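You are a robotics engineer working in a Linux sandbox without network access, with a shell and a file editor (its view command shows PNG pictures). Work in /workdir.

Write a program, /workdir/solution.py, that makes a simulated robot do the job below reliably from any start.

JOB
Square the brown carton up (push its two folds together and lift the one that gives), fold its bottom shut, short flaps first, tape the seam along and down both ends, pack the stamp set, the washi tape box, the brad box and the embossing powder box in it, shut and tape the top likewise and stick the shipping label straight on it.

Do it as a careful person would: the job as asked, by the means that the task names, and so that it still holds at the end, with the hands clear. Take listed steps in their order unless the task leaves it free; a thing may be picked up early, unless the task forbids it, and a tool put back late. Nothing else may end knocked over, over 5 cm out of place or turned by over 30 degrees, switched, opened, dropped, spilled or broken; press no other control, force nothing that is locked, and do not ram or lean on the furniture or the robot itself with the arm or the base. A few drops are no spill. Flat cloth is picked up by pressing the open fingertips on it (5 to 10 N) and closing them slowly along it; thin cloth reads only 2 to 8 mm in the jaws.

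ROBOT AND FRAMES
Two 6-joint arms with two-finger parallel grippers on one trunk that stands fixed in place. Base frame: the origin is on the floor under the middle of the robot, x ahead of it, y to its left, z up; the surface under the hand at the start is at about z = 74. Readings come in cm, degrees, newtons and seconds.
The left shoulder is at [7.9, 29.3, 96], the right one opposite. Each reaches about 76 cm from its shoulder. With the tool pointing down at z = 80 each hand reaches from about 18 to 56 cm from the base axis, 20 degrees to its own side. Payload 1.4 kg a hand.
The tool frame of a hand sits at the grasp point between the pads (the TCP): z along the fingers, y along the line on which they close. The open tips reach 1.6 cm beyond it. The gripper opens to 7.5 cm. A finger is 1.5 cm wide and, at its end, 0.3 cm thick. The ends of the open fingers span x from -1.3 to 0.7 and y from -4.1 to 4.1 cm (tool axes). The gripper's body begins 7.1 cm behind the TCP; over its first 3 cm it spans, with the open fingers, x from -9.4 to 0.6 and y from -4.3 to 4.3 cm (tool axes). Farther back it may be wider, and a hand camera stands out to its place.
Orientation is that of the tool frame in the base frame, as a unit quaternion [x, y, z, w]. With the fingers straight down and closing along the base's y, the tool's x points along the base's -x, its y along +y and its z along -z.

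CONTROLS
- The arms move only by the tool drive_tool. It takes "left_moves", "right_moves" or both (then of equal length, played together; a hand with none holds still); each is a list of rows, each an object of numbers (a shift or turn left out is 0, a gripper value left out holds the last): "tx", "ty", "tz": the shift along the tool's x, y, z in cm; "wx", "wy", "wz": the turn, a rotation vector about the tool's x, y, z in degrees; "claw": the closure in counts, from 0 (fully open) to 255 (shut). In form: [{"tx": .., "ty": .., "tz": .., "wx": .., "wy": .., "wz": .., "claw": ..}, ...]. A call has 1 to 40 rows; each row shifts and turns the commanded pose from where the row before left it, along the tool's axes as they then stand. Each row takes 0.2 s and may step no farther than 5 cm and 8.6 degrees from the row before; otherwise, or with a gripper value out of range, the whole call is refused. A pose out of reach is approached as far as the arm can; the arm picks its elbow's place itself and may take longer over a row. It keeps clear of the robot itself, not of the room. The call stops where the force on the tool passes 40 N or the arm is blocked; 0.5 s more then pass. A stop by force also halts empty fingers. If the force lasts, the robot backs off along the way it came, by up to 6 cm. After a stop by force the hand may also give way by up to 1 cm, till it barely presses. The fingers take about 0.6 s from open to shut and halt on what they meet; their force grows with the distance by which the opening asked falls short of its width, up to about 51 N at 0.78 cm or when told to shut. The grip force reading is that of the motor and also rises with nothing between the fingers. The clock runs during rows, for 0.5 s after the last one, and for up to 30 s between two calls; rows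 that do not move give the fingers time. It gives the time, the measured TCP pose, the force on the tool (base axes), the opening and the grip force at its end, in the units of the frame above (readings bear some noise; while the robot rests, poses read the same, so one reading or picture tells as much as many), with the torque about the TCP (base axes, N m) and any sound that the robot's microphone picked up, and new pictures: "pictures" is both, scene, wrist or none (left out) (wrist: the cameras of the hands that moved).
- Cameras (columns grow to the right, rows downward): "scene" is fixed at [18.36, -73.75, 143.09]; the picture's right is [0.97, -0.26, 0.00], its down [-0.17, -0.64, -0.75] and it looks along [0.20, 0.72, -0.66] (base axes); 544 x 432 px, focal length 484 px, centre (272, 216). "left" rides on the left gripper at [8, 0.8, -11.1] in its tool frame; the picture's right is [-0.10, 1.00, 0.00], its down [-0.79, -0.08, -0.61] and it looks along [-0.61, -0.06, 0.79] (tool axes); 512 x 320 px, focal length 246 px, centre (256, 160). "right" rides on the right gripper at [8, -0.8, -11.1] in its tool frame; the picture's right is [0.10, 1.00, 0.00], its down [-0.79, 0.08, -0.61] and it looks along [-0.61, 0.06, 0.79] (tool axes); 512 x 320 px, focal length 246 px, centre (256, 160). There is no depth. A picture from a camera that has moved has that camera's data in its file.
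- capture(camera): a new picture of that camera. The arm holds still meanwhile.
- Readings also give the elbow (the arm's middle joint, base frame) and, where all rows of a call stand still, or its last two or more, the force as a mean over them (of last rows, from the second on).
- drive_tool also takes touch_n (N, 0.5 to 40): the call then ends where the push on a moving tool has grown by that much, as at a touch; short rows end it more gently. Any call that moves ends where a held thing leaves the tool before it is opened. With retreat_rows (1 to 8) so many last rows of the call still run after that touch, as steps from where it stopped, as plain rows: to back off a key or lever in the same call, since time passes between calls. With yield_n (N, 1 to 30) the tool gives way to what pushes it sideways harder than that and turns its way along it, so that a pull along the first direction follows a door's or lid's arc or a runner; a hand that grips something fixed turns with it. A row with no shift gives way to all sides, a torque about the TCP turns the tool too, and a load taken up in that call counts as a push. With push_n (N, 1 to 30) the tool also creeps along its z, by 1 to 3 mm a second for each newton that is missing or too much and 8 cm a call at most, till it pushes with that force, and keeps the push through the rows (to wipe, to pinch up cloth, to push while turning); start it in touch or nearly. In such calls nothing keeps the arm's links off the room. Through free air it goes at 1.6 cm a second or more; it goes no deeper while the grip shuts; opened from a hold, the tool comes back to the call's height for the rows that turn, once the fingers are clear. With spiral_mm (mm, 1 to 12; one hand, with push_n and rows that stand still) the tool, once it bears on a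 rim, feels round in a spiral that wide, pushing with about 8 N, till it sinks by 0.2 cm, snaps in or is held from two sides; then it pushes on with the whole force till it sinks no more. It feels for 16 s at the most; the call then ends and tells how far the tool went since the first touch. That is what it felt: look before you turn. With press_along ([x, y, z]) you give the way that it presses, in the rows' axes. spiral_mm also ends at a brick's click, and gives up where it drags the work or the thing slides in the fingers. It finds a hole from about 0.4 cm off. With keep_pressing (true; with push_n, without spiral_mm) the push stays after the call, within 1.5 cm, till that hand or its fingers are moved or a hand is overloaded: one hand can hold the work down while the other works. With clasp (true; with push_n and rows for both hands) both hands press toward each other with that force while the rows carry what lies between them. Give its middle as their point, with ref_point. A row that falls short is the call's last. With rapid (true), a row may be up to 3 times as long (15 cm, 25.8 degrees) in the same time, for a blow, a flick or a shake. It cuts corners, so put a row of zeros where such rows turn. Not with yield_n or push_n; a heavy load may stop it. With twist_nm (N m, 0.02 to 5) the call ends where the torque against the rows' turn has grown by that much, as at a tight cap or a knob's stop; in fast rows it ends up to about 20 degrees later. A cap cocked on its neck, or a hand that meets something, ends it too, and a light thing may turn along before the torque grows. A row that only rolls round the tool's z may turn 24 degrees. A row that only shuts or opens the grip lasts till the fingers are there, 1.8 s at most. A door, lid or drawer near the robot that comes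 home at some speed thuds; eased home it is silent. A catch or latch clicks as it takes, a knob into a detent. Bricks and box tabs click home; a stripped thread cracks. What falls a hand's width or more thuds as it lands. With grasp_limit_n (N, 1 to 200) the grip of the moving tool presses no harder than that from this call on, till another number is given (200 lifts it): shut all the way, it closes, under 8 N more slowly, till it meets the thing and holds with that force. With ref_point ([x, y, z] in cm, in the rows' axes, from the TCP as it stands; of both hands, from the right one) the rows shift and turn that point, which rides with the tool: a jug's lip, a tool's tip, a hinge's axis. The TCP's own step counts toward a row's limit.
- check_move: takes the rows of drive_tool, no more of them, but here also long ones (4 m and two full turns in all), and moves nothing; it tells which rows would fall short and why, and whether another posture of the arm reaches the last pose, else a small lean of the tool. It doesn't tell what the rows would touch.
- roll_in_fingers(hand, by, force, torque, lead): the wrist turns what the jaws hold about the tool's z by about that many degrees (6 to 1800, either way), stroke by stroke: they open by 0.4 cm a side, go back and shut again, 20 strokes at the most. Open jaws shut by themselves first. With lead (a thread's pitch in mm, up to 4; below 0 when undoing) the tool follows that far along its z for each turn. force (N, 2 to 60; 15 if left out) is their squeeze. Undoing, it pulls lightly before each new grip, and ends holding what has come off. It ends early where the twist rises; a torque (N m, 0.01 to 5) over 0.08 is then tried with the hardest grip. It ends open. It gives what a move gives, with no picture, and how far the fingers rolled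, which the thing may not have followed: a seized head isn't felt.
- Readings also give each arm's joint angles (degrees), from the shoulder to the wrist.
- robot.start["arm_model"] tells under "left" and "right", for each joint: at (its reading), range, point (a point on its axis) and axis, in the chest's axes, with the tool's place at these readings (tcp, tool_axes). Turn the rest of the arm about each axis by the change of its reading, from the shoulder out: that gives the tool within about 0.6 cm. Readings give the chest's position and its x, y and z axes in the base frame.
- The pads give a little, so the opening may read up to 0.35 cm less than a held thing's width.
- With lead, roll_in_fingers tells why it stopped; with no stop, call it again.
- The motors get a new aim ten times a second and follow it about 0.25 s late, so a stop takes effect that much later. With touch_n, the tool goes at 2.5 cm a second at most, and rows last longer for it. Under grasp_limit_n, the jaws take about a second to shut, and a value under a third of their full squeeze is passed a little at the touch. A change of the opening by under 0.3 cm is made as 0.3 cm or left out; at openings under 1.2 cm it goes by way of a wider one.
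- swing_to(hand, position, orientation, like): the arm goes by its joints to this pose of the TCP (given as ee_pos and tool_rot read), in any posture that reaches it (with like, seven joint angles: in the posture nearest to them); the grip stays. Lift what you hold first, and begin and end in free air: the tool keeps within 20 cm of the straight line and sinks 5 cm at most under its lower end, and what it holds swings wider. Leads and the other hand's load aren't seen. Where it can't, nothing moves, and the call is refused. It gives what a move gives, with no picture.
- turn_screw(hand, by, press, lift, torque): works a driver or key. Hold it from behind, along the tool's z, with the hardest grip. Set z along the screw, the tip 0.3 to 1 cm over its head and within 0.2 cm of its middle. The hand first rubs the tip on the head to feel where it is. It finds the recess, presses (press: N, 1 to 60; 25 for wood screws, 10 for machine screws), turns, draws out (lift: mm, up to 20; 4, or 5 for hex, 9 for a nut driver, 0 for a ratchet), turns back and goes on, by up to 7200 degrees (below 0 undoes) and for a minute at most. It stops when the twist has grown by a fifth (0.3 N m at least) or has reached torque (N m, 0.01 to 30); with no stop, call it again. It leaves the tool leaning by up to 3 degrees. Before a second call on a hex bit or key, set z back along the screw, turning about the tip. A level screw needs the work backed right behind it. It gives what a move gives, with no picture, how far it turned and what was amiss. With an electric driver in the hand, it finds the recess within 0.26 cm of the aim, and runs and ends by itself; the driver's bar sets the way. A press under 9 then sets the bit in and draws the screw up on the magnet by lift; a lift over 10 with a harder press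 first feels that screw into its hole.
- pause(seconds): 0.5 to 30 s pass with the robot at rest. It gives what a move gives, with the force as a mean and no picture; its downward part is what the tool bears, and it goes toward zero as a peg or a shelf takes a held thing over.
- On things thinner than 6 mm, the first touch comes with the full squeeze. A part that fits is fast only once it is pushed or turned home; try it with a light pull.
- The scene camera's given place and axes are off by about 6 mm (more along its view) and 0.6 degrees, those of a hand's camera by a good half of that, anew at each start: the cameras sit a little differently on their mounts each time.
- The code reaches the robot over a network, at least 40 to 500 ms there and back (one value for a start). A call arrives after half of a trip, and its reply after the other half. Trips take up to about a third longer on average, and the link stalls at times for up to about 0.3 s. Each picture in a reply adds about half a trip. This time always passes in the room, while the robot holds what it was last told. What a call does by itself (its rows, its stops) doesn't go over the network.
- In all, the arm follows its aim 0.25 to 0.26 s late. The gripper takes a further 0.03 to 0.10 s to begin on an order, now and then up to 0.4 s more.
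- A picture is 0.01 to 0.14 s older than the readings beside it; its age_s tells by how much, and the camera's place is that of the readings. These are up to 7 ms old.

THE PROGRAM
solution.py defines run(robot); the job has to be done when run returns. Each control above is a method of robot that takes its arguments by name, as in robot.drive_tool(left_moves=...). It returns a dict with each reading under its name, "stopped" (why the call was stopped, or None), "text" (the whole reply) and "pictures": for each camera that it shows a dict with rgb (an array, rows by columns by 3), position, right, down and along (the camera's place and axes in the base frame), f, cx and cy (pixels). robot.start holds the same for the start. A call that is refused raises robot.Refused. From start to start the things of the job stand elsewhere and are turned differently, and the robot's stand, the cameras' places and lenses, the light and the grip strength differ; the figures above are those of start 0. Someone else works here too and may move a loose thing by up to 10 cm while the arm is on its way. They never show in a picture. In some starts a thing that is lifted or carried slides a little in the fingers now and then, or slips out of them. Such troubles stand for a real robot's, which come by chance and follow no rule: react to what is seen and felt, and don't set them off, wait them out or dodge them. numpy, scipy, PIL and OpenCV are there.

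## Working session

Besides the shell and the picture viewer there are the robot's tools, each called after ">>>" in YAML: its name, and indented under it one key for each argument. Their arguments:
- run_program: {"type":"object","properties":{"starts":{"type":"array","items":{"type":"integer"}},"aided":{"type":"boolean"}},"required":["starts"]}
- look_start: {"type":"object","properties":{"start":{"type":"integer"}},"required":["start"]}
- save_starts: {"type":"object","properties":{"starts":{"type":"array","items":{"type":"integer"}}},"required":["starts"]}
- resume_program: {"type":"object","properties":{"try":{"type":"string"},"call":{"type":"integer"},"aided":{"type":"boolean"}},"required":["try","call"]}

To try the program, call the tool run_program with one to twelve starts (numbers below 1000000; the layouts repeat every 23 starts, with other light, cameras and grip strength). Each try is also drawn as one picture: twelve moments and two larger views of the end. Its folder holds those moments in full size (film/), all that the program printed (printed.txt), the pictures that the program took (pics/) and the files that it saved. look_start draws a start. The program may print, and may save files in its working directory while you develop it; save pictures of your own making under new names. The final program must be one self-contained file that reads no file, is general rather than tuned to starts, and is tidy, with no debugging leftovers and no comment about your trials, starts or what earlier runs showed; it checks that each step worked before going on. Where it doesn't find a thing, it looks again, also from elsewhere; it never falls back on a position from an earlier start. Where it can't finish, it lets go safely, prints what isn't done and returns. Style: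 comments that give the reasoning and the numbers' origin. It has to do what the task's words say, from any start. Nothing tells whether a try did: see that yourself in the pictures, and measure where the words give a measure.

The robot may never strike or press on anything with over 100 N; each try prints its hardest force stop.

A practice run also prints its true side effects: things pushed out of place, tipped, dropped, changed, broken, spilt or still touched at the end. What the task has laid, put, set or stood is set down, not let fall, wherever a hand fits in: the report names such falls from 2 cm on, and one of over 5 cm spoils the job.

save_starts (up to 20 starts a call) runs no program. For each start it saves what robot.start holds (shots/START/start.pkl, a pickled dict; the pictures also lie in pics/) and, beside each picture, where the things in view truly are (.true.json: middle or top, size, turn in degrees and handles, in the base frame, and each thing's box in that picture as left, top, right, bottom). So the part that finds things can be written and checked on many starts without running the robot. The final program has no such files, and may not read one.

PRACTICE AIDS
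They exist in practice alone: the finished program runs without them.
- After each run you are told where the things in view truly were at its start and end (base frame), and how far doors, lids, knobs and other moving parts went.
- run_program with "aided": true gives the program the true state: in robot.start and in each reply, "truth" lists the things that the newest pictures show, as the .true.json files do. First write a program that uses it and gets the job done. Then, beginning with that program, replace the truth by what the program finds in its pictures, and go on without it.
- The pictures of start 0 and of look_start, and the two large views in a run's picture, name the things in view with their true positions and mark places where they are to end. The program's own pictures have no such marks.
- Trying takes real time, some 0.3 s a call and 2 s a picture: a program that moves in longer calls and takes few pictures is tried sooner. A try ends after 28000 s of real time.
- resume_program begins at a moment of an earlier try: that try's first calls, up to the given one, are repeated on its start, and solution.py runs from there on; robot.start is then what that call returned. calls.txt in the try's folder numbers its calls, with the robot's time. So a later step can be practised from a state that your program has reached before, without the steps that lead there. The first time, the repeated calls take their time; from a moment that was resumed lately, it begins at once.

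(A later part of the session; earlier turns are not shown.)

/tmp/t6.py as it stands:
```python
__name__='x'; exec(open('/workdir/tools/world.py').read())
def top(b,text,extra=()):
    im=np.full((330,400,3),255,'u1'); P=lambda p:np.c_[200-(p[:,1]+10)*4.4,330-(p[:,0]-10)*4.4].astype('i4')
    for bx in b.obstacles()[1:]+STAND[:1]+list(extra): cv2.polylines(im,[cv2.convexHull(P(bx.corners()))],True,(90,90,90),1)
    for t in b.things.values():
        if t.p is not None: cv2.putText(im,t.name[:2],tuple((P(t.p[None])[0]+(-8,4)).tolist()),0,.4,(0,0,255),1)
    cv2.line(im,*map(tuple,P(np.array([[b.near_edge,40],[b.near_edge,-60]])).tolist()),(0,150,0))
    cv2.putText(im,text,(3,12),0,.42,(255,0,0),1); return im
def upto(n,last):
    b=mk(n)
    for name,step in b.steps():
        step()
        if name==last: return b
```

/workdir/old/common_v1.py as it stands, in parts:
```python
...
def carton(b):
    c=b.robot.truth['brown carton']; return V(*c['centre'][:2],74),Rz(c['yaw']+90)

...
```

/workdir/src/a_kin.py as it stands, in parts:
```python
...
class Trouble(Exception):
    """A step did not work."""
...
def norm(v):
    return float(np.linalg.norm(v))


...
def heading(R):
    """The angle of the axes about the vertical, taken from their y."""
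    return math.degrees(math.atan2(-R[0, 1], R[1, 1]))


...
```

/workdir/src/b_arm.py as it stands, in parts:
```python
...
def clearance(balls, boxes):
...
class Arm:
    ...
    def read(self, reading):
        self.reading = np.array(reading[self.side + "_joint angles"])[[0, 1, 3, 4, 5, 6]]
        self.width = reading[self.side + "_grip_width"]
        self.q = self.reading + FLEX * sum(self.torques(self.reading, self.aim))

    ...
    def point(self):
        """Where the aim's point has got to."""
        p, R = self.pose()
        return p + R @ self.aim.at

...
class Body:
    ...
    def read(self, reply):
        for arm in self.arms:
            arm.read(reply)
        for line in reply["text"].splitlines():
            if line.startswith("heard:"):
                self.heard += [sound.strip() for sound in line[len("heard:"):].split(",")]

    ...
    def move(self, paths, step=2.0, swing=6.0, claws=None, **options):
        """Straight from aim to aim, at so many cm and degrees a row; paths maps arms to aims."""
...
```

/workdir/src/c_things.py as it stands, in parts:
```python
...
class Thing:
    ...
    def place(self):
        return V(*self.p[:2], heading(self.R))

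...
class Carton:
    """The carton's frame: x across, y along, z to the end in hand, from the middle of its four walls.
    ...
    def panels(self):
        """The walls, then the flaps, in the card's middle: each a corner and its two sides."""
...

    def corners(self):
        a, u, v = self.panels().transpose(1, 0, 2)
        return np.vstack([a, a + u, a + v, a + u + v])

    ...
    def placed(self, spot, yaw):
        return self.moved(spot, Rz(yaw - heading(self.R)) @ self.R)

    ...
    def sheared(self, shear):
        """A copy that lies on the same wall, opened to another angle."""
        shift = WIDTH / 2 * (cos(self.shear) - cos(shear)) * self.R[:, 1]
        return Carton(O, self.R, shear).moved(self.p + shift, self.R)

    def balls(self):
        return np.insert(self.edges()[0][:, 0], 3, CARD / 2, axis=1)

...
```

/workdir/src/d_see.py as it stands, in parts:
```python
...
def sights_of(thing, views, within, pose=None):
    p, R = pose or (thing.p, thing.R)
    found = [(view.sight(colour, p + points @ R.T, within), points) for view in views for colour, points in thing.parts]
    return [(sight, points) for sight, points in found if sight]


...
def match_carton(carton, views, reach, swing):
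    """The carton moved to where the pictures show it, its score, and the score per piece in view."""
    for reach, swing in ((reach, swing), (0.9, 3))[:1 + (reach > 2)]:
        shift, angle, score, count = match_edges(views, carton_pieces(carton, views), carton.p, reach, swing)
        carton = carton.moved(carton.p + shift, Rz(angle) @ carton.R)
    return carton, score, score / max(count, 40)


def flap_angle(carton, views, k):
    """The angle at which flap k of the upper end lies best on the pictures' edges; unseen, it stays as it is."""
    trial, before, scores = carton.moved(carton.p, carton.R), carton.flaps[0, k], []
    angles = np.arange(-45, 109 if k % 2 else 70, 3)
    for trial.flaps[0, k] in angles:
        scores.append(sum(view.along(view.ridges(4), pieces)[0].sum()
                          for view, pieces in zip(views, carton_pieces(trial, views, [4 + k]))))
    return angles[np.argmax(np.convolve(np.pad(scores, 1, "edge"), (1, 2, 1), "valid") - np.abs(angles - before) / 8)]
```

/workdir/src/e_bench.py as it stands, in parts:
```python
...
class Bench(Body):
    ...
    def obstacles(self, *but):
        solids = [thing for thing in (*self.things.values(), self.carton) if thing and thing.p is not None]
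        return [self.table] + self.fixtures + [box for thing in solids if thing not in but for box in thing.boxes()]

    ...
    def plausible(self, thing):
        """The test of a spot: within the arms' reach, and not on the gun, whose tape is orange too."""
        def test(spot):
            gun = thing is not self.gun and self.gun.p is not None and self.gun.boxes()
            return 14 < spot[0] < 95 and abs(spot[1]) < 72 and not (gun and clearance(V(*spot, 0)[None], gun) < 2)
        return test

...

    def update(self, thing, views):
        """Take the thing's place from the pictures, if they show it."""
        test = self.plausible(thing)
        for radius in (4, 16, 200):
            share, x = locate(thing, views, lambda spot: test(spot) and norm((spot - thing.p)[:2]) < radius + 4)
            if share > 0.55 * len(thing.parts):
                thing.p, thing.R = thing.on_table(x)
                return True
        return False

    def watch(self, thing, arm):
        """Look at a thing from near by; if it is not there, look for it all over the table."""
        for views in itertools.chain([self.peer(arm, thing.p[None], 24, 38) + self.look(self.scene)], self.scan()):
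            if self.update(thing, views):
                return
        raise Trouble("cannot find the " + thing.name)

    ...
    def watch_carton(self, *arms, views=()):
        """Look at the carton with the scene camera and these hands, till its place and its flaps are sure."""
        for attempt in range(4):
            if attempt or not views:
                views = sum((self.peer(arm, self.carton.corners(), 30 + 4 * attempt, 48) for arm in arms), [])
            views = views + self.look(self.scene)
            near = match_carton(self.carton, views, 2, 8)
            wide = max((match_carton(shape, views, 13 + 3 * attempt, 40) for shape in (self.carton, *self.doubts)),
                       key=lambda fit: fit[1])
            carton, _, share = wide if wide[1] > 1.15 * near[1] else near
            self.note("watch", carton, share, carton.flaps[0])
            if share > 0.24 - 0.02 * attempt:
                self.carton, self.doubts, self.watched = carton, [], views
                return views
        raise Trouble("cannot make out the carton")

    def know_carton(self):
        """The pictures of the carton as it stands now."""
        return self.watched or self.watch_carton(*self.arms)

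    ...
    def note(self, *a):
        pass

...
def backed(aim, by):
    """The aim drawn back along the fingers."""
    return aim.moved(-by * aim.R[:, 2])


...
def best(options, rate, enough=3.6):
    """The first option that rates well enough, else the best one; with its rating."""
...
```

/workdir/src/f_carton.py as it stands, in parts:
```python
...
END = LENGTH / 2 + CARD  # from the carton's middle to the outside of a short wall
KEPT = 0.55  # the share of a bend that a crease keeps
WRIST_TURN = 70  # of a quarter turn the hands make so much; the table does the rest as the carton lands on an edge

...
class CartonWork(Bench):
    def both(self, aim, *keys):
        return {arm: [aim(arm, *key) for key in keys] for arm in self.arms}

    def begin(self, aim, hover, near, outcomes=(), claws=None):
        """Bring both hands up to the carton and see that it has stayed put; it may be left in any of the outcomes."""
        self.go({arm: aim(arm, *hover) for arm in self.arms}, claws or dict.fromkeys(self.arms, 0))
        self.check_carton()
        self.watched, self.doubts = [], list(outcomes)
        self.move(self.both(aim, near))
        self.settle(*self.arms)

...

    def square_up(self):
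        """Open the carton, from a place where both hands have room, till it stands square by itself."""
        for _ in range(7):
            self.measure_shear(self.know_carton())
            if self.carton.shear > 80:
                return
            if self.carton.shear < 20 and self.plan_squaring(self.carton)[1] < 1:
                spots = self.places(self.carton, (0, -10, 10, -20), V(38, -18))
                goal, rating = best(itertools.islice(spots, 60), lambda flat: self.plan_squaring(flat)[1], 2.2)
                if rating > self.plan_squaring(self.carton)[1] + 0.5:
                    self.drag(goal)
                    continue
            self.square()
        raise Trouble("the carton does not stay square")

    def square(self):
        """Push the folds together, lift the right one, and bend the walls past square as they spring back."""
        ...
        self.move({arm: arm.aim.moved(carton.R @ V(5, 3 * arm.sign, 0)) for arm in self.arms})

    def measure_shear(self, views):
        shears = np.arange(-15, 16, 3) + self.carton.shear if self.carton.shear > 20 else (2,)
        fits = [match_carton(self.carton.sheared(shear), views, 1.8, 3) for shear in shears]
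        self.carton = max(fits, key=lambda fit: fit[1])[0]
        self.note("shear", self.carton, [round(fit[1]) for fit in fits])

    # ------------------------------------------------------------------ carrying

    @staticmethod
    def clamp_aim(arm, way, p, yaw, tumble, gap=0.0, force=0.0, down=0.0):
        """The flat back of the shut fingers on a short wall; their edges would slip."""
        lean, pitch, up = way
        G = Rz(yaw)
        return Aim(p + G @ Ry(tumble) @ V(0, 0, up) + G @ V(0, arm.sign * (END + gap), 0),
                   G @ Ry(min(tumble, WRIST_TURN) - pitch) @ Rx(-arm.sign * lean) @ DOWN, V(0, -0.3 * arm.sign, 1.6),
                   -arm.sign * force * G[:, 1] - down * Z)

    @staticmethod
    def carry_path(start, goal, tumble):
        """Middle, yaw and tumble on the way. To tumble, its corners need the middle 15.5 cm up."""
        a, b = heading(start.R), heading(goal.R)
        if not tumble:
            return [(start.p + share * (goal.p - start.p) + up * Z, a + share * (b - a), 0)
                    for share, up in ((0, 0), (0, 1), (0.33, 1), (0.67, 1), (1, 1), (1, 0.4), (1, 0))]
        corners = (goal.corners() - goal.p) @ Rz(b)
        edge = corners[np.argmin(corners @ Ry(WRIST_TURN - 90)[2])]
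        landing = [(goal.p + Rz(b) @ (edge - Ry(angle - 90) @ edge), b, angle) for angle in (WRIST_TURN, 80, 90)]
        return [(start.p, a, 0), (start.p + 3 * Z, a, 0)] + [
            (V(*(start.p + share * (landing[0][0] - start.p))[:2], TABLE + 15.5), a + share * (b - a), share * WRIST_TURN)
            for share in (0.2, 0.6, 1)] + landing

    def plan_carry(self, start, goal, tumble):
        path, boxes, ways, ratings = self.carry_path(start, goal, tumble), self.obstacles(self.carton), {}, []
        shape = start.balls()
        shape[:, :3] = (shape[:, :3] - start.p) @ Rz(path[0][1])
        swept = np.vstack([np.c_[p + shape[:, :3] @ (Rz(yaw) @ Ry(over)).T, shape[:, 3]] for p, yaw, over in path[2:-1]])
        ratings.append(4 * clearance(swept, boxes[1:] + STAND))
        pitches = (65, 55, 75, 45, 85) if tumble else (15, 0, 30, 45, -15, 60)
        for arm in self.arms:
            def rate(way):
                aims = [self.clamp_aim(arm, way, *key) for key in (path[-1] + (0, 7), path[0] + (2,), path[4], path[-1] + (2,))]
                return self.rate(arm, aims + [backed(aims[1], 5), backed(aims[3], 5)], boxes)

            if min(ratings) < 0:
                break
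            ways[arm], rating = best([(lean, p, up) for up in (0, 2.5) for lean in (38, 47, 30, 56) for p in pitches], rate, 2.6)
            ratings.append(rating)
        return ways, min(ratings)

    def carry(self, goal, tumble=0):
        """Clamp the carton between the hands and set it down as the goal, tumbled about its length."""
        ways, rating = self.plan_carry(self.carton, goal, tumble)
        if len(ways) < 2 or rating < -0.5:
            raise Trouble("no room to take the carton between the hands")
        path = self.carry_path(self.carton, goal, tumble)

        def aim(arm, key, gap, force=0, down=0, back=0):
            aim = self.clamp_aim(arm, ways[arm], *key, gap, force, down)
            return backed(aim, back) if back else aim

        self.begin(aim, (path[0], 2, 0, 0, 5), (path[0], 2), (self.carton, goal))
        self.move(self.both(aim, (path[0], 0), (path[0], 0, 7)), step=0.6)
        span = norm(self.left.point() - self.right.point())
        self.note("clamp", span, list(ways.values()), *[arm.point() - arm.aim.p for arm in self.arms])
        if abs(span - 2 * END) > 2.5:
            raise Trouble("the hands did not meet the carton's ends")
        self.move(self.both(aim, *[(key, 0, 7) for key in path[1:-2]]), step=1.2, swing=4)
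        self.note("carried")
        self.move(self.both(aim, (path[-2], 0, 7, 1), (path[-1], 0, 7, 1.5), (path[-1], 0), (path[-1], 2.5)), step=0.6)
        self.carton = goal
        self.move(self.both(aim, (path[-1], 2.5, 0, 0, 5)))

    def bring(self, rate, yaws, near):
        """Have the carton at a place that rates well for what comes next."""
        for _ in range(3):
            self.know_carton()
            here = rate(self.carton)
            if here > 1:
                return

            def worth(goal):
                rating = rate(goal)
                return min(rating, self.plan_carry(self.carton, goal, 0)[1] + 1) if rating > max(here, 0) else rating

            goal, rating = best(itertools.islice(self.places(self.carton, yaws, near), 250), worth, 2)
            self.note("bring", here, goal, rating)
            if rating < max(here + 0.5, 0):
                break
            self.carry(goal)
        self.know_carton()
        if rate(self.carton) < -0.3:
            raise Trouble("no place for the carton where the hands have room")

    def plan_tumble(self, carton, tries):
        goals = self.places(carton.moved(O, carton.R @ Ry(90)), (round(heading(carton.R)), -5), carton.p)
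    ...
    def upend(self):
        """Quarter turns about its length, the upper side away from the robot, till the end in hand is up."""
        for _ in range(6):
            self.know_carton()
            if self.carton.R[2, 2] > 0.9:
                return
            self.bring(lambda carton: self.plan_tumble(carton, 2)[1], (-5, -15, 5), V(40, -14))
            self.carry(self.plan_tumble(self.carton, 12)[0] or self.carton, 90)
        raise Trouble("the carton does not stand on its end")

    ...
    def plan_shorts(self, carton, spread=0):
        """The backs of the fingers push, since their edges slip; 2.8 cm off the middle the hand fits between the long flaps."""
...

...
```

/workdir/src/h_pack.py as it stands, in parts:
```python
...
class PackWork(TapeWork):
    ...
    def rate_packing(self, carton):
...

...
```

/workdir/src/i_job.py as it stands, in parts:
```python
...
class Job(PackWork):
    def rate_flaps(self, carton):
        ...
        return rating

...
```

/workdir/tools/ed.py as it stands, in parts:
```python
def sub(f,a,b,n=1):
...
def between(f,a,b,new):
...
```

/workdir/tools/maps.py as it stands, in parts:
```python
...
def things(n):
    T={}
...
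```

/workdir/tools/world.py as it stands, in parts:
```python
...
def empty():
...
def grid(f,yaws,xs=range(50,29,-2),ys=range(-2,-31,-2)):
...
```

>>> run_program:
  starts: [0,1,2,3,4,5]
  aided: true

```text
start 0: the program ran to its end; ended at 40 s after 20 calls; force stops 0; side effects: none; picture: runs/086_start0/film.png
truly, at the start (base frame, cm): brown carton middle [32.0, -8.2, 74.2], turned -81.0 degrees; stamp set middle [30.0, 6.8, 75.5], turned 0.0 degrees; brown carton inside top [27.8, -8.9, 81.3], turned -81.0 degrees; washi tape box middle [29.7, 13.8, 75.9], turned -170.0 degrees; brad box middle [50.7, 0.7, 75.2], turned -5.0 degrees; embossing powder box middle [44.0, 10.8, 75.7], turned 153.0 degrees; shipping label middle [56.9, 12.6, 81.5], turned -93.0 degrees; brown carton left wall middle [31.5, -5.3, 74.8], turned to 2.0 degrees (shut 90.0, open 0.0); brown carton back wall middle [34.3, -22.0, 75.1], turned to 178.0 degrees (shut 90.0, open 0.0); brown carton front bottom flap middle [23.7, -9.6, 74.2], turned to 0.0 degrees (shut 90.0, open 0.0); brown carton left bottom flap middle [23.6, -6.6, 74.8], turned to 0.0 degrees (shut 90.0, open 0.0); brown carton back bottom flap middle [26.0, -23.4, 75.1], turned to 0.0 degrees (shut 90.0, open 0.0); brown carton front top flap middle [40.3, -6.9, 74.2], turned to 0.0 degrees (shut 90.0, open 0.0); brown carton left top flap middle [39.4, -4.0, 74.8], turned to 0.0 degrees (shut 90.0, open 0.0); brown carton right wall middle [34.8, -25.0, 74.4], turned to 2.0 degrees (shut 90.0, open 0.0); brown carton back top flap middle [42.6, -20.7, 75.1], turned to 0.0 degrees (shut 90.0, open 0.0)
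truly, at the end (base frame, cm): brown carton middle [32.0, -8.2, 74.2], turned -81.0 degrees; stamp set middle [30.0, 6.8, 75.5], turned 0.0 degrees; brown carton inside top [27.8, -8.9, 81.3], turned -81.0 degrees; washi tape box middle [29.7, 13.8, 75.9], turned -170.0 degrees; brad box middle [50.7, 0.7, 75.2], turned -5.0 degrees; embossing powder box middle [44.0, 10.8, 75.7], turned 153.0 degrees; shipping label middle [56.9, 12.6, 81.5], turned -93.0 degrees; brown carton left wall middle [31.5, -5.3, 74.8], turned to 2.0 degrees (shut 90.0, open 0.0); brown carton front bottom flap middle [23.7, -9.6, 74.2], turned to 0.0 degrees (shut 90.0, open 0.0); brown carton back wall middle [34.3, -22.0, 75.1], turned to 178.0 degrees (shut 90.0, open 0.0); brown carton left bottom flap middle [23.6, -6.6, 74.8], turned to 0.0 degrees (shut 90.0, open 0.0); brown carton back bottom flap middle [26.0, -23.4, 75.1], turned to 0.0 degrees (shut 90.0, open 0.0); brown carton front top flap middle [40.3, -6.9, 74.2], turned to 0.0 degrees (shut 90.0, open 0.0); brown carton left top flap middle [39.4, -4.0, 74.8], turned to 0.0 degrees (shut 90.0, open 0.0); brown carton right wall middle [34.8, -25.0, 74.4], turned to 2.0 degrees (shut 90.0, open 0.0); brown carton back top flap middle [42.6, -20.7, 75.1], turned to 0.0 degrees (shut 90.0, open 0.0)
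truly, parts that move: brown carton left wall turns from 90 (shut) to 0 (open) degrees: 2 at the start, 2 to 2 on the way, 2 at the end; brown carton back wall turns from 90 (shut) to 0 (open) degrees: 178 at the start, 178 to 178 on the way, 178 at the end; brown carton front bottom flap turns from 90 (shut) to 0 (open) degrees: 0 at the start, 0 to 0 on the way, 0 at the end; brown carton left bottom flap turns from 90 (shut) to 0 (open) degrees: 0 at the start, 0 to 0 on the way, 0 at the end; brown carton back bottom flap turns from 90 (shut) to 0 (open) degrees: 0 at the start, 0 to 0 on the way, 0 at the end; brown carton front top flap turns from 90 (shut) to 0 (open) degrees: 0 at the start, 0 to 0 on the way, 0 at the end; brown carton left top flap turns from 90 (shut) to 0 (open) degrees: 0 at the start, 0 to 0 on the way, 0 at the end; brown carton right wall turns from 90 (shut) to 0 (open) degrees: 2 at the start, 2 to 2 on the way, 2 at the end
begin 6869.271482467651 2 (0.00341796875, 0.384765625, 0.67822265625)
pics 2.9718191623687744
moves 11.416444063186646 (0.001953125, 0.365234375, 0.66650390625) 6883.659754753113

start 1: the program ran to its end; ended at 43 s after 20 calls; force stops 0; side effects: none; picture: runs/086_start1/film.png
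truly, at the start (base frame, cm): brown carton middle [38.0, -20.5, 74.2], turned -72.0 degrees; stamp set middle [32.2, -0.2, 75.5], turned 12.0 degrees; brown carton inside top [34.0, -21.8, 81.3], turned -72.0 degrees; washi tape box middle [27.1, 8.6, 75.9], turned -94.0 degrees; brad box middle [42.7, 0.9, 75.2], turned 5.0 degrees; embossing powder box middle [33.9, 9.1, 75.7], turned -98.0 degrees; shipping label middle [51.1, 5.9, 81.5], turned -92.0 degrees; brown carton left bottom flap middle [29.4, -20.1, 74.8], turned to 0.0 degrees (shut 90.0, open 0.0); brown carton front bottom flap middle [30.0, -23.1, 74.2], turned to 0.0 degrees (shut 90.0, open 0.0); brown carton left wall middle [37.1, -17.7, 74.8], turned to 2.0 degrees (shut 90.0, open 0.0); brown carton back bottom flap middle [34.3, -36.4, 75.1], turned to 0.0 degrees (shut 90.0, open 0.0); brown carton left top flap middle [44.7, -15.2, 74.8], turned to 0.0 degrees (shut 90.0, open 0.0); brown carton back wall middle [42.2, -33.9, 75.1], turned to 178.0 degrees (shut 90.0, open 0.0); brown carton front top flap middle [46.0, -18.0, 74.2], turned to 0.0 degrees (shut 90.0, open 0.0); brown carton right bottom flap middle [35.6, -39.2, 74.4], turned to -0.0 degrees (shut 90.0, open 0.0); label feeder middle [53.7, 5.8, 77.7], turned -92.0 degrees
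truly, at the end (base frame, cm): brown carton middle [38.0, -20.5, 74.2], turned -72.0 degrees; stamp set middle [32.2, -0.2, 75.5], turned 12.0 degrees; brown carton inside top [34.0, -21.8, 81.3], turned -72.0 degrees; washi tape box middle [27.1, 8.6, 75.9], turned -94.0 degrees; brad box middle [42.7, 0.9, 75.2], turned 5.0 degrees; embossing powder box middle [33.9, 9.1, 75.7], turned -98.0 degrees; shipping label middle [51.1, 5.9, 81.5], turned -92.0 degrees; brown carton left bottom flap middle [29.4, -20.1, 74.8], turned to 0.0 degrees (shut 90.0, open 0.0); brown carton front bottom flap middle [30.0, -23.1, 74.2], turned to 0.0 degrees (shut 90.0, open 0.0); brown carton left wall middle [37.1, -17.7, 74.8], turned to 2.0 degrees (shut 90.0, open 0.0); brown carton back bottom flap middle [34.3, -36.4, 75.1], turned to 0.0 degrees (shut 90.0, open 0.0); brown carton left top flap middle [44.7, -15.2, 74.8], turned to 0.0 degrees (shut 90.0, open 0.0); brown carton back wall middle [42.2, -33.9, 75.1], turned to 178.0 degrees (shut 90.0, open 0.0); brown carton front top flap middle [46.0, -18.0, 74.2], turned to 0.0 degrees (shut 90.0, open 0.0); brown carton right bottom flap middle [35.6, -39.2, 74.4], turned to -0.0 degrees (shut 90.0, open 0.0); label feeder middle [53.7, 5.8, 77.7], turned -92.0 degrees
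truly, parts that move: brown carton left bottom flap turns from 90 (shut) to 0 (open) degrees: 0 at the start, 0 to 0 on the way, 0 at the end; brown carton front bottom flap turns from 90 (shut) to 0 (open) degrees: 0 at the start, 0 to 0 on the way, 0 at the end; brown carton left wall turns from 90 (shut) to 0 (open) degrees: 2 at the start, 2 to 2 on the way, 2 at the end; brown carton back bottom flap turns from 90 (shut) to 0 (open) degrees: 0 at the start, 0 to 0 on the way, 0 at the end; brown carton left top flap turns from 90 (shut) to 0 (open) degrees: 0 at the start, 0 to 0 on the way, 0 at the end; brown carton back wall turns from 90 (shut) to 0 (open) degrees: 178 at the start, 178 to 178 on the way, 178 at the end; brown carton front top flap turns from 90 (shut) to 0 (open) degrees: 0 at the start, 0 to 0 on the way, 0 at the end; brown carton right bottom flap turns from 90 (shut) to 0 (open) degrees: -0 at the start, -0 to -0 on the way, -0 at the end
begin 6854.664670705795 2 (0.0048828125, 0.4052734375, 0.68994140625)
pics 3.2604644298553467
moves 12.70536732673645 (0.00341796875, 0.384765625, 0.67822265625) 6870.630511045456

start 2: the program ran to its end; ended at 40 s after 20 calls; force stops 0; side effects: none; picture: runs/086_start2/film.png
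truly, at the start (base frame, cm): stamp set middle [29.1, 4.6, 75.5], turned 161.0 degrees; brown carton inside top [25.3, -15.5, 81.3], turned -68.0 degrees; washi tape box middle [23.1, 16.6, 75.9], turned -5.0 degrees; brad box middle [41.5, 8.3, 75.2], turned -69.0 degrees; embossing powder box middle [49.5, -10.8, 75.7], turned -55.0 degrees; shipping label middle [53.1, 12.2, 81.5], turned -93.0 degrees; brown carton back wall middle [34.5, -26.9, 75.1], turned to 178.0 degrees (shut 90.0, open 0.0); brown carton back top flap middle [42.2, -23.7, 75.1], turned to 0.0 degrees (shut 90.0, open 0.0); brown carton back bottom flap middle [26.7, -30.1, 75.1], turned to 0.0 degrees (shut 90.0, open 0.0); brown carton left wall middle [28.0, -11.1, 74.8], turned to 2.0 degrees (shut 90.0, open 0.0); brown carton front top flap middle [36.9, -10.7, 74.2], turned to 0.0 degrees (shut 90.0, open 0.0); brown carton left top flap middle [35.4, -8.1, 74.8], turned to 0.0 degrees (shut 90.0, open 0.0); brown carton front bottom flap middle [21.4, -17.1, 74.2], turned to 0.0 degrees (shut 90.0, open 0.0); brown carton left bottom flap middle [20.6, -14.2, 74.8], turned to 0.0 degrees (shut 90.0, open 0.0); red tape gun middle [37.4, -46.9, 76.9], turned 10.0 degrees; carton leaflet middle [65.8, -18.4, 87.3], turned -91.0 degrees
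truly, at the end (base frame, cm): stamp set middle [29.1, 4.6, 75.5], turned 161.0 degrees; brown carton inside top [25.3, -15.5, 81.3], turned -68.0 degrees; washi tape box middle [23.1, 16.6, 75.9], turned -5.0 degrees; brad box middle [41.5, 8.3, 75.2], turned -69.0 degrees; embossing powder box middle [49.5, -10.8, 75.7], turned -55.0 degrees; shipping label middle [53.1, 12.2, 81.5], turned -93.0 degrees; brown carton back wall middle [34.5, -26.9, 75.1], turned to 178.0 degrees (shut 90.0, open 0.0); brown carton back top flap middle [42.2, -23.7, 75.1], turned to 0.0 degrees (shut 90.0, open 0.0); brown carton back bottom flap middle [26.7, -30.1, 75.1], turned to 0.0 degrees (shut 90.0, open 0.0); brown carton left wall middle [28.0, -11.1, 74.8], turned to 2.0 degrees (shut 90.0, open 0.0); brown carton front top flap middle [36.9, -10.7, 74.2], turned to 0.0 degrees (shut 90.0, open 0.0); brown carton left top flap middle [35.4, -8.1, 74.8], turned to 0.0 degrees (shut 90.0, open 0.0); brown carton front bottom flap middle [21.4, -17.1, 74.2], turned to 0.0 degrees (shut 90.0, open 0.0); brown carton left bottom flap middle [20.6, -14.2, 74.8], turned to 0.0 degrees (shut 90.0, open 0.0); red tape gun middle [37.4, -46.9, 76.9], turned 10.0 degrees; carton leaflet middle [65.8, -18.4, 87.3], turned -91.0 degrees
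truly, parts that move: brown carton back wall turns from 90 (shut) to 0 (open) degrees: 178 at the start, 178 to 178 on the way, 178 at the end; brown carton back top flap turns from 90 (shut) to 0 (open) degrees: 0 at the start, 0 to 0 on the way, 0 at the end; brown carton back bottom flap turns from 90 (shut) to 0 (open) degrees: 0 at the start, 0 to 0 on the way, 0 at the end; brown carton left wall turns from 90 (shut) to 0 (open) degrees: 2 at the start, 2 to 2 on the way, 2 at the end; brown carton front top flap turns from 90 (shut) to 0 (open) degrees: 0 at the start, 0 to 0 on the way, 0 at the end; brown carton left top flap turns from 90 (shut) to 0 (open) degrees: 0 at the start, 0 to 0 on the way, 0 at the end; brown carton front bottom flap turns from 90 (shut) to 0 (open) degrees: 0 at the start, 0 to 0 on the way, 0 at the end; brown carton left bottom flap turns from 90 (shut) to 0 (open) degrees: 0 at the start, 0 to 0 on the way, 0 at the end
begin 6868.072337150574 2 (0.00390625, 0.3916015625, 0.68212890625)
pics 3.3358094692230225
moves 11.601327896118164 (0.00244140625, 0.37158203125, 0.67041015625) 6883.00948548317

start 3: the program ran to its end; ended at 39 s after 20 calls; force stops 0; side effects: none; picture: runs/086_start3/film.png
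truly, at the start (base frame, cm): brown carton middle [29.2, -9.0, 74.2], turned -62.0 degrees; stamp set middle [21.7, 10.6, 75.5], turned 174.0 degrees; brown carton inside top [25.5, -10.9, 81.3], turned -62.0 degrees; washi tape box middle [38.9, 10.9, 75.9], turned -1.0 degrees; brad box middle [45.0, -2.9, 75.2], turned 77.0 degrees; embossing powder box middle [22.3, 19.9, 75.7], turned 160.0 degrees; shipping label middle [51.9, 16.1, 81.5], turned -87.0 degrees; brown carton back wall middle [35.7, -21.4, 75.1], turned to 178.0 degrees (shut 90.0, open 0.0); brown carton back top flap middle [43.1, -17.5, 75.1], turned to 0.0 degrees (shut 90.0, open 0.0); brown carton back bottom flap middle [28.3, -25.3, 75.1], turned to 0.0 degrees (shut 90.0, open 0.0); brown carton front top flap middle [36.6, -5.1, 74.2], turned to 0.0 degrees (shut 90.0, open 0.0); brown carton left wall middle [27.8, -6.3, 74.8], turned to 2.0 degrees (shut 90.0, open 0.0); brown carton left top flap middle [34.9, -2.6, 74.8], turned to 0.0 degrees (shut 90.0, open 0.0); brown carton front bottom flap middle [21.8, -12.9, 74.2], turned to 0.0 degrees (shut 90.0, open 0.0); brown carton left bottom flap middle [20.7, -10.0, 74.8], turned to 0.0 degrees (shut 90.0, open 0.0); red tape gun middle [37.4, -41.9, 76.9], turned 10.0 degrees
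truly, at the end (base frame, cm): brown carton middle [29.2, -9.0, 74.2], turned -62.0 degrees; stamp set middle [21.7, 10.6, 75.5], turned 174.0 degrees; brown carton inside top [25.5, -10.9, 81.3], turned -62.0 degrees; washi tape box middle [38.9, 10.9, 75.9], turned -1.0 degrees; brad box middle [45.0, -2.9, 75.2], turned 77.0 degrees; embossing powder box middle [22.3, 19.9, 75.7], turned 160.0 degrees; shipping label middle [51.9, 16.1, 81.5], turned -87.0 degrees; brown carton back wall middle [35.7, -21.4, 75.1], turned to 178.0 degrees (shut 90.0, open 0.0); brown carton back top flap middle [43.1, -17.5, 75.1], turned to 0.0 degrees (shut 90.0, open 0.0); brown carton back bottom flap middle [28.3, -25.3, 75.1], turned to 0.0 degrees (shut 90.0, open 0.0); brown carton front top flap middle [36.6, -5.1, 74.2], turned to 0.0 degrees (shut 90.0, open 0.0); brown carton left wall middle [27.8, -6.3, 74.8], turned to 2.0 degrees (shut 90.0, open 0.0); brown carton left top flap middle [34.9, -2.6, 74.8], turned to 0.0 degrees (shut 90.0, open 0.0); brown carton front bottom flap middle [21.8, -12.9, 74.2], turned to 0.0 degrees (shut 90.0, open 0.0); brown carton left bottom flap middle [20.7, -10.0, 74.8], turned to 0.0 degrees (shut 90.0, open 0.0); red tape gun middle [37.4, -41.9, 76.9], turned 10.0 degrees
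truly, parts that move: brown carton back wall turns from 90 (shut) to 0 (open) degrees: 178 at the start, 178 to 178 on the way, 178 at the end; brown carton back top flap turns from 90 (shut) to 0 (open) degrees: 0 at the start, 0 to 0 on the way, 0 at the end; brown carton back bottom flap turns from 90 (shut) to 0 (open) degrees: 0 at the start, 0 to 0 on the way, 0 at the end; brown carton front top flap turns from 90 (shut) to 0 (open) degrees: 0 at the start, 0 to 0 on the way, 0 at the end; brown carton left wall turns from 90 (shut) to 0 (open) degrees: 2 at the start, 2 to 2 on the way, 2 at the end; brown carton left top flap turns from 90 (shut) to 0 (open) degrees: 0 at the start, 0 to 0 on the way, 0 at the end; brown carton front bottom flap turns from 90 (shut) to 0 (open) degrees: 0 at the start, 0 to 0 on the way, 0 at the end; brown carton left bottom flap turns from 90 (shut) to 0 (open) degrees: 0 at the start, 0 to 0 on the way, 0 at the end
begin 6854.641517400742 2 (0.0048828125, 0.4052734375, 0.68994140625)
pics 2.700671672821045
moves 12.672664642333984 (0.00341796875, 0.384765625, 0.67822265625) 6870.014861345291

start 4: the program ran to its end; ended at 36 s after 20 calls; force stops 0; side effects: none; picture: runs/086_start4/film.png
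truly, at the start (base frame, cm): brown carton middle [47.5, -17.9, 74.2], turned -93.0 degrees; stamp set middle [49.8, 0.1, 75.5], turned 96.0 degrees; brown carton inside top [43.3, -17.7, 81.3], turned -93.0 degrees; washi tape box middle [46.1, 9.4, 75.9], turned -21.0 degrees; brad box middle [59.7, -3.0, 75.2], turned -45.0 degrees; embossing powder box middle [56.8, 10.4, 75.7], turned 0.0 degrees; shipping label middle [71.3, 7.1, 81.5], turned -84.0 degrees; brown carton left bottom flap middle [39.7, -14.5, 74.8], turned to 0.0 degrees (shut 90.0, open 0.0); brown carton front bottom flap middle [39.2, -17.5, 74.2], turned to 0.0 degrees (shut 90.0, open 0.0); brown carton back bottom flap middle [38.5, -31.5, 75.1], turned to 0.0 degrees (shut 90.0, open 0.0); brown carton left wall middle [47.7, -14.9, 74.8], turned to 2.0 degrees (shut 90.0, open 0.0); brown carton back wall middle [46.9, -31.9, 75.1], turned to 178.0 degrees (shut 90.0, open 0.0); brown carton left top flap middle [55.7, -15.3, 74.8], turned to 0.0 degrees (shut 90.0, open 0.0); brown carton front top flap middle [55.9, -18.3, 74.2], turned to 0.0 degrees (shut 90.0, open 0.0); brown carton back top flap middle [55.2, -32.3, 75.1], turned to 0.0 degrees (shut 90.0, open 0.0)
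truly, at the end (base frame, cm): brown carton middle [47.5, -17.9, 74.2], turned -93.0 degrees; stamp set middle [49.8, 0.1, 75.5], turned 96.0 degrees; brown carton inside top [43.3, -17.7, 81.3], turned -93.0 degrees; washi tape box middle [46.1, 9.4, 75.9], turned -21.0 degrees; brad box middle [59.7, -3.0, 75.2], turned -45.0 degrees; embossing powder box middle [56.8, 10.4, 75.7], turned 0.0 degrees; shipping label middle [71.3, 7.1, 81.5], turned -84.0 degrees; brown carton left bottom flap middle [39.7, -14.5, 74.8], turned to 0.0 degrees (shut 90.0, open 0.0); brown carton front bottom flap middle [39.2, -17.5, 74.2], turned to 0.0 degrees (shut 90.0, open 0.0); brown carton back bottom flap middle [38.5, -31.5, 75.1], turned to 0.0 degrees (shut 90.0, open 0.0); brown carton left wall middle [47.7, -14.9, 74.8], turned to 2.0 degrees (shut 90.0, open 0.0); brown carton back wall middle [46.9, -31.9, 75.1], turned to 178.0 degrees (shut 90.0, open 0.0); brown carton left top flap middle [55.7, -15.3, 74.8], turned to 0.0 degrees (shut 90.0, open 0.0); brown carton front top flap middle [55.9, -18.3, 74.2], turned to 0.0 degrees (shut 90.0, open 0.0); brown carton back top flap middle [55.2, -32.3, 75.1], turned to 0.0 degrees (shut 90.0, open 0.0)
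truly, parts that move: brown carton left bottom flap turns from 90 (shut) to 0 (open) degrees: 0 at the start, 0 to 0 on the way, 0 at the end; brown carton front bottom flap turns from 90 (shut) to 0 (open) degrees: 0 at the start, 0 to 0 on the way, 0 at the end; brown carton back bottom flap turns from 90 (shut) to 0 (open) degrees: 0 at the start, 0 to 0 on the way, 0 at the end; brown carton left wall turns from 90 (shut) to 0 (open) degrees: 2 at the start, 2 to 2 on the way, 2 at the end; brown carton back wall turns from 90 (shut) to 0 (open) degrees: 178 at the start, 178 to 178 on the way, 178 at the end; brown carton left top flap turns from 90 (shut) to 0 (open) degrees: 0 at the start, 0 to 0 on the way, 0 at the end; brown carton front top flap turns from 90 (shut) to 0 (open) degrees: 0 at the start, 0 to 0 on the way, 0 at the end; brown carton back top flap turns from 90 (shut) to 0 (open) degrees: 0 at the start, 0 to 0 on the way, 0 at the end
begin 6854.2081208229065 2 (0.0048828125, 0.4052734375, 0.68994140625)
pics 2.225780487060547
moves 11.242599248886108 (0.00390625, 0.3916015625, 0.68212890625) 6867.676510095596

start 5: the program ran to its end; ended at 40 s after 20 calls; force stops 0; side effects: none; picture: runs/086_start5/film.png
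truly, at the start (base frame, cm): brown carton middle [42.5, -20.8, 74.2], turned -90.0 degrees; stamp set middle [40.9, -5.5, 75.5], turned 5.0 degrees; brown carton inside top [38.3, -20.8, 81.3], turned -90.0 degrees; washi tape box middle [37.2, 6.5, 75.9], turned 82.0 degrees; brad box middle [60.1, -11.7, 75.2], turned 122.0 degrees; embossing powder box middle [51.8, 6.2, 75.7], turned 171.0 degrees; shipping label middle [61.0, 1.2, 81.5], turned -90.0 degrees; brown carton back bottom flap middle [34.1, -34.7, 75.1], turned to 0.0 degrees (shut 90.0, open 0.0); brown carton back wall middle [42.5, -34.7, 75.1], turned to 178.0 degrees (shut 90.0, open 0.0); brown carton front bottom flap middle [34.1, -20.8, 74.2], turned to 0.0 degrees (shut 90.0, open 0.0); brown carton left bottom flap middle [34.5, -17.7, 74.8], turned to 0.0 degrees (shut 90.0, open 0.0); brown carton left wall middle [42.5, -17.7, 74.8], turned to 2.0 degrees (shut 90.0, open 0.0); brown carton back top flap middle [50.9, -34.7, 75.1], turned to 0.0 degrees (shut 90.0, open 0.0); brown carton front top flap middle [50.9, -20.8, 74.2], turned to 0.0 degrees (shut 90.0, open 0.0); brown carton left top flap middle [50.5, -17.7, 74.8], turned to 0.0 degrees (shut 90.0, open 0.0); red tape gun middle [47.4, -56.9, 76.9], turned 10.0 degrees
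truly, at the end (base frame, cm): brown carton middle [42.5, -20.8, 74.2], turned -90.0 degrees; stamp set middle [40.9, -5.5, 75.5], turned 5.0 degrees; brown carton inside top [38.3, -20.8, 81.3], turned -90.0 degrees; washi tape box middle [37.2, 6.5, 75.9], turned 82.0 degrees; brad box middle [60.1, -11.7, 75.2], turned 122.0 degrees; embossing powder box middle [51.8, 6.2, 75.7], turned 171.0 degrees; shipping label middle [61.0, 1.2, 81.5], turned -90.0 degrees; brown carton back bottom flap middle [34.1, -34.7, 75.1], turned to 0.0 degrees (shut 90.0, open 0.0); brown carton back wall middle [42.5, -34.7, 75.1], turned to 178.0 degrees (shut 90.0, open 0.0); brown carton front bottom flap middle [34.1, -20.8, 74.2], turned to 0.0 degrees (shut 90.0, open 0.0); brown carton left bottom flap middle [34.5, -17.7, 74.8], turned to 0.0 degrees (shut 90.0, open 0.0); brown carton left wall middle [42.5, -17.7, 74.8], turned to 2.0 degrees (shut 90.0, open 0.0); brown carton back top flap middle [50.9, -34.7, 75.1], turned to 0.0 degrees (shut 90.0, open 0.0); brown carton front top flap middle [50.9, -20.8, 74.2], turned to 0.0 degrees (shut 90.0, open 0.0); brown carton left top flap middle [50.5, -17.7, 74.8], turned to 0.0 degrees (shut 90.0, open 0.0); red tape gun middle [47.4, -56.9, 76.9], turned 10.0 degrees
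truly, parts that move: brown carton back bottom flap turns from 90 (shut) to 0 (open) degrees: 0 at the start, 0 to 0 on the way, 0 at the end; brown carton back wall turns from 90 (shut) to 0 (open) degrees: 178 at the start, 178 to 178 on the way, 178 at the end; brown carton front bottom flap turns from 90 (shut) to 0 (open) degrees: 0 at the start, 0 to 0 on the way, 0 at the end; brown carton left bottom flap turns from 90 (shut) to 0 (open) degrees: 0 at the start, 0 to 0 on the way, 0 at the end; brown carton left wall turns from 90 (shut) to 0 (open) degrees: 2 at the start, 2 to 2 on the way, 2 at the end; brown carton back top flap turns from 90 (shut) to 0 (open) degrees: 0 at the start, 0 to 0 on the way, 0 at the end; brown carton front top flap turns from 90 (shut) to 0 (open) degrees: 0 at the start, 0 to 0 on the way, 0 at the end; brown carton left top flap turns from 90 (shut) to 0 (open) degrees: 0 at the start, 0 to 0 on the way, 0 at the end
begin 6854.754276514053 2 (0.0048828125, 0.4052734375, 0.68994140625)
pics 2.7369673252105713
moves 12.066153526306152 (0.00341796875, 0.384765625, 0.67822265625) 6869.557406902313
```

```bash
cd /workdir && export OMP_NUM_THREADS=1 OPENBLAS_NUM_THREADS=1; cat > /tmp/t9.py <<'E'
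exec(open('/tmp/t6.py').read())
b=empty()
def C(x,y,a):
    c=Carton(O,np.eye(3)); c.flaps[1]=90; return c.placed((x,y),a)
ys=range(-8,-41,-2); xs=range(50,27,-2)
print('packing'); grid(lambda x,y,a:b.rate_packing(C(x,y,a)),(-15,0,15,30,45),xs,ys)
print('spread'); grid(lambda x,y,a:b.plan_shorts(C(x,y,a),40)[1],(0,15,30),xs,ys)
print('flaps'); grid(lambda x,y,a:b.rate_flaps(C(x,y,a)),(0,15,25),xs,ys)
E
time python /tmp/t9.py
```

```text
packing
   yaw -15            yaw 0              yaw 15             yaw 30             yaw 45             y -8 .. -40
50 ......22233333333  ....2223333333333  ...22233333433222  ..223333322......  .2222............
48 ...22233334444433  ..223333444444444  .223333444443322.  22333443322......  23322............
46 ..223334444444444  .2333444444444444  2333444444443322.  23344443322......  33322............
44 .2233444444444444  23344444444444444  3344444444443322.  34444443322......  443322...........
42 23334444444444444  33444444444444444  3444444444443322.  44444444322......  443322...........
40 33344444444444444  34444444444444444  444444444444332..  44444444322......  444332...........
38 33444444444444444  44444444444444444  444444444444332..  44444444332......  4443322..........
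36 34444444444444444  44444444444444443  444444444444332..  44444444332......  4444322..........
34 34444444444444444  44444444444444443  444444444444332..  44444444432......  4444332..........
32 34444444444444444  44444444444444443  444444444444322..  44444444432......  44444322.........
30 34444444444444444  44444444444444443  44444444444432...  44444444432......  44444432.........
28 34444444444444444  44444444444444432  44444444444432...  33333333332......  11111111.........
spread
   yaw 0              yaw 15             yaw 30             y -8 .. -40
50 33333332323320...  333323332........  .................
48 333333333333320..  333233233321.....  .................
46 3333333333233210.  3333233323332....  3333322..........
44 33333333333233210  333332333233221..  3223333222.......
42 33333333333332330  3333332333233322.  333323333222.....
40 33333333333323322  33333332333233322  23333323333221...
38 33333333333323332  33333333233323332  332333323333221..
36 33333333333323332  33333333233323333  33323333233332...
34 33333333333333232  33333333323332322  33332333320......
32 33333333333333333  3333333332332....  1000000000.......
30 22111111113333212  3333333332310....  .................
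28 ..........23221..  2333333333210....  .................
flaps
   yaw 0              yaw 15             yaw 25             y -8 .. -40
50 .................  22...............  .................
48 .................  222222...........  222221...........
46 .................  3332322..........  33332222.........
44 .................  33332232.........  332222322........
42 .................  333322322........  233322332........
40 32222............  3333332222.......  0323232232.......
38 2332322..........  3333333232.......  0002233322.......
36 333332322........  02333233332......  00000222322......
34 3333333233.......  00033332233......  00000012221......
32 231111111.0......  000033232332.....  00000000000......
30 00.........0.....  000000000110.....  00000............
28 00...............  00000............  .................
real	0m19.489s
user	0m19.338s
sys	0m0.064s
```

```bash
cd /workdir && cp -r src bak/src_085 && cat tools/ed.py && python - <<'E'
exec(open('tools/ed.py').read())
F='src/f_carton.py'
between(F,'    @staticmethod\n    def clamp_aim','    def bring(self','''    @staticmethod
    def clamp_aim(arm, carton, way, p, yaw, tumble, gap=0.0, force=0.0, down=0.0):
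        """The flat back of the shut fingers on a short wall; their edges would slip.

        Two pushes that are not in line shear an open tube, so they are set off to open it rather than close it.
        """
        lean, pitch = way
        G = Rz(yaw)
        off = (0.4 * carton.is_tube()) * Rz(-heading(carton.R)) @ carton.R[:, 0]
        return Aim(p + G @ V(0, arm.sign * (END + gap), 0) - arm.sign * G @ Ry(tumble) @ off,
                   G @ Ry(min(tumble, WRIST_TURN) - pitch) @ Rx(-arm.sign * lean) @ DOWN, V(0, -0.3 * arm.sign, 1.6),
                   -arm.sign * force * G[:, 1] - down * Z)

    @staticmethod
    def carry_path(start, goal, tumble):
        """The point between the fingertips, the yaw and the tumble on the way.

        To tumble, it is held off its middle toward the end that goes up, so that its weight turns it the right way.
        """
        a, b = heading(start.R), heading(goal.R)
        if not tumble:
            return [(start.p + share * (goal.p - start.p) + up * Z, a + share * (b - a), 0)
                    for share, up in ((0, 0), (0, 1), (0.33, 1), (0.67, 1), (1, 1), (1, 0.4), (1, 0))]
        first, last = start.p - OFF_MIDDLE * Rz(a)[:, 0], goal.p + OFF_MIDDLE * Z
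        corners = (goal.corners() - last) @ Rz(b)
        edge = corners[np.argmin(corners @ Ry(WRIST_TURN - 90)[2])] * (1, 0, 1)
        landing = [(last + Rz(b) @ (edge - Ry(angle - 90) @ edge), b, angle) for angle in (WRIST_TURN, 68, 80, 90)]
        high = TABLE + norm(edge) + 0.8
        return [(first, a, 0), (first + 2 * Z, a, 0.1 * WRIST_TURN)] + [
            (V(*(first + share * (landing[0][0] - first))[:2], high - low), a + share * (b - a), turned * WRIST_TURN)
            for share, low, turned in ((0.1, 1.5, 0.5), (0.5, 0, 0.8), (1, 0, 1))] + landing

    def plan_carry(self, start, goal, tumble):
        path, boxes, ways, ratings = self.carry_path(start, goal, tumble), self.obstacles(self.carton), {}, []
        shape = start.balls()
        shape[:, :3] = (shape[:, :3] - path[0][0]) @ Rz(path[0][1])
        swept = np.vstack([np.c_[p + shape[:, :3] @ (Rz(yaw) @ Ry(min(over + swing, tumble))).T, shape[:, 3]]
                           for p, yaw, over in path[2:-1] for swing in {0, tumble / 3}])
        ratings.append(4 * clearance(swept, boxes[1:] + STAND))
        pitches = (45, 35, 55, 25, 65) if tumble else (15, 0, 30, 45, -15, 60)
        leans = (47, 56) if start.flaps[0].min() < -10 else (38, 47, 30)  # spread flaps overhang the walls
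        for arm in self.arms:
            def rate(way):
                aims = [self.clamp_aim(arm, start, way, *key) for key in (path[-1] + (0, 7), path[0] + (2,), path[4], path[-1] + (2,))]
                return self.rate(arm, aims + [backed(aims[1], 5), backed(aims[3], 5)], boxes)

            if min(ratings) < 0:
                break
            ways[arm], rating = best(itertools.product(leans, pitches), rate, 2.6)
            ratings.append(rating)
        return ways, min(ratings)

    def carry(self, goal, tumble=0):
        """Clamp the carton between the hands and set it down as the goal, tumbled about its length."""
        start = self.carton
        ways, rating = self.plan_carry(start, goal, tumble)
        if len(ways) < 2 or rating < -0.5:
            raise Trouble("no room to take the carton between the hands")
        path, grip = self.carry_path(start, goal, tumble), 4.5 if start.is_tube() else 7

        def aim(arm, key, gap, force=0, down=0, back=0):
            aim = self.clamp_aim(arm, start, ways[arm], *key, gap, force, down)
            return backed(aim, back) if back else aim

        self.begin(aim, (path[0], 2, 0, 0, 5), (path[0], 2), (start, goal))
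        self.move(self.both(aim, (path[0], 0), (path[0], 0, grip)), step=0.6)
        span = norm(self.left.point() - self.right.point())
        self.note("clamp", span, list(ways.values()), *[arm.point() - arm.aim.p for arm in self.arms])
        if abs(span - 2 * END) > 2.5:
            raise Trouble("the hands did not meet the carton's ends")
        self.move(self.both(aim, *[(key, 0, grip) for key in path[1:5]]), step=1.2, swing=4)
        self.note("carried")
        self.move(self.both(aim, *[(key, 0, grip, 1) for key in path[5:]]), step=0.8)
        self.note("carried")
        self.move(self.both(aim, (path[-1], 0), (path[-1], 2.5)), step=0.6)
        self.carton = goal
        self.move(self.both(aim, (path[-1], 2.5, 0, 0, 5)))

''')
sub(F,'WRIST_TURN = 70  # of a quarter turn the hands make so much; the table does the rest as the carton lands on an edge',
'''WRIST_TURN = 55  # of a quarter turn the hands make so much; the table does the rest as the carton lands on an edge
OFF_MIDDLE = 3.2  # 1.2 cm short of a flap's crease''')
between(F,'    def measure_shear','    # ------------------------------------------------------------------ carrying','')
sub(F,'''            self.measure_shear(self.know_carton())
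            if self.carton.shear > 80:
                return''','''            self.know_carton()
            if self.carton.shear > least:
                return''')
sub(F,'def square_up(self):','def square_up(self, least=76):')
sub(F,'''            if self.carton.R[2, 2] > 0.9:
                return
''','''            if self.carton.R[2, 2] > 0.9:
                return
            if self.carton.is_tube():
                self.square_up(58)  # lying, it may sag to about 65 degrees under its own weight
''')
sub('src/c_things.py','''    def corners(self):
        a, u, v = self.panels()''','''    def is_tube(self):
        """Opened, but with no flap folded in to keep it square."""
        return self.shear > 20 and self.flaps.max() < 20

    def corners(self):
        a, u, v = self.panels()''')
sub('src/d_see.py','def flap_angle(','''def match_shear(fit, views):
    """Open or close the walls of a tube step by step, while it lies better on the edges for it."""
    for step in (8, -8, 3, -3):
        while fit[0].is_tube():
            trial = match_carton(fit[0].sheared(fit[0].shear + step), views, 1.8, 3)
            if trial[1] <= fit[1]:
                break
            fit = trial
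    return fit


def flap_angle(''')
E_='src/e_bench.py'
sub(E_,'''            carton, _, share = wide if wide[1] > 1.15 * near[1] else near
''','''            carton, _, share = match_shear(wide if wide[1] > 1.15 * near[1] else near, views)
''')
sub(E_,'''                self.carton, self.doubts, self.watched = carton, [], views
                return views''','''                self.carton, self.doubts, self.watched = carton, [], views
                self.follow_things(views)
                return views''')
sub(E_,'''    def update(self, thing, views):
        """Take the thing's place from the pictures, if they show it."""
        test = self.plausible(thing)
        for radius in (4, 16, 200):
''','''    def update(self, thing, views, radii=(4, 16, 200)):
        """Take the thing's place from the pictures, if they show it."""
        test = self.plausible(thing)
        for radius in radii:
''')
sub(E_,'''    def watch(self, thing, arm):''','''    def follow_things(self, views):
        """Whatever is no longer where it was may have been moved by some cm."""
        for thing in self.things.values():
            if thing.p is not None and thing is not self.label and not sights_of(thing, views, 1.5):
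                if self.update(thing, views, [12]):
                    self.note("followed", thing, thing.place())

    def watch(self, thing, arm):''')
E
grep -n "measure_shear" -r src tools
```

```text
def sub(f,a,b,n=1):
    f='/workdir/src/'+f if '/' not in f else f
    s=open(f).read(); assert s.count(a)>=1,(f,a)
    if n==1: assert s.count(a)==1,(f,a,s.count(a))
    open(f,'w').write(s.replace(a,b))
def between(f,a,b,new):
    f='/workdir/src/'+f if '/' not in f else f
    s=open(f).read(); i=s.index(a); j=s.index(b,i) if b else len(s); open(f,'w').write(s[:i]+new+s[j:])
tools/world.py:47:    def measure_shear(s,v): pass
```

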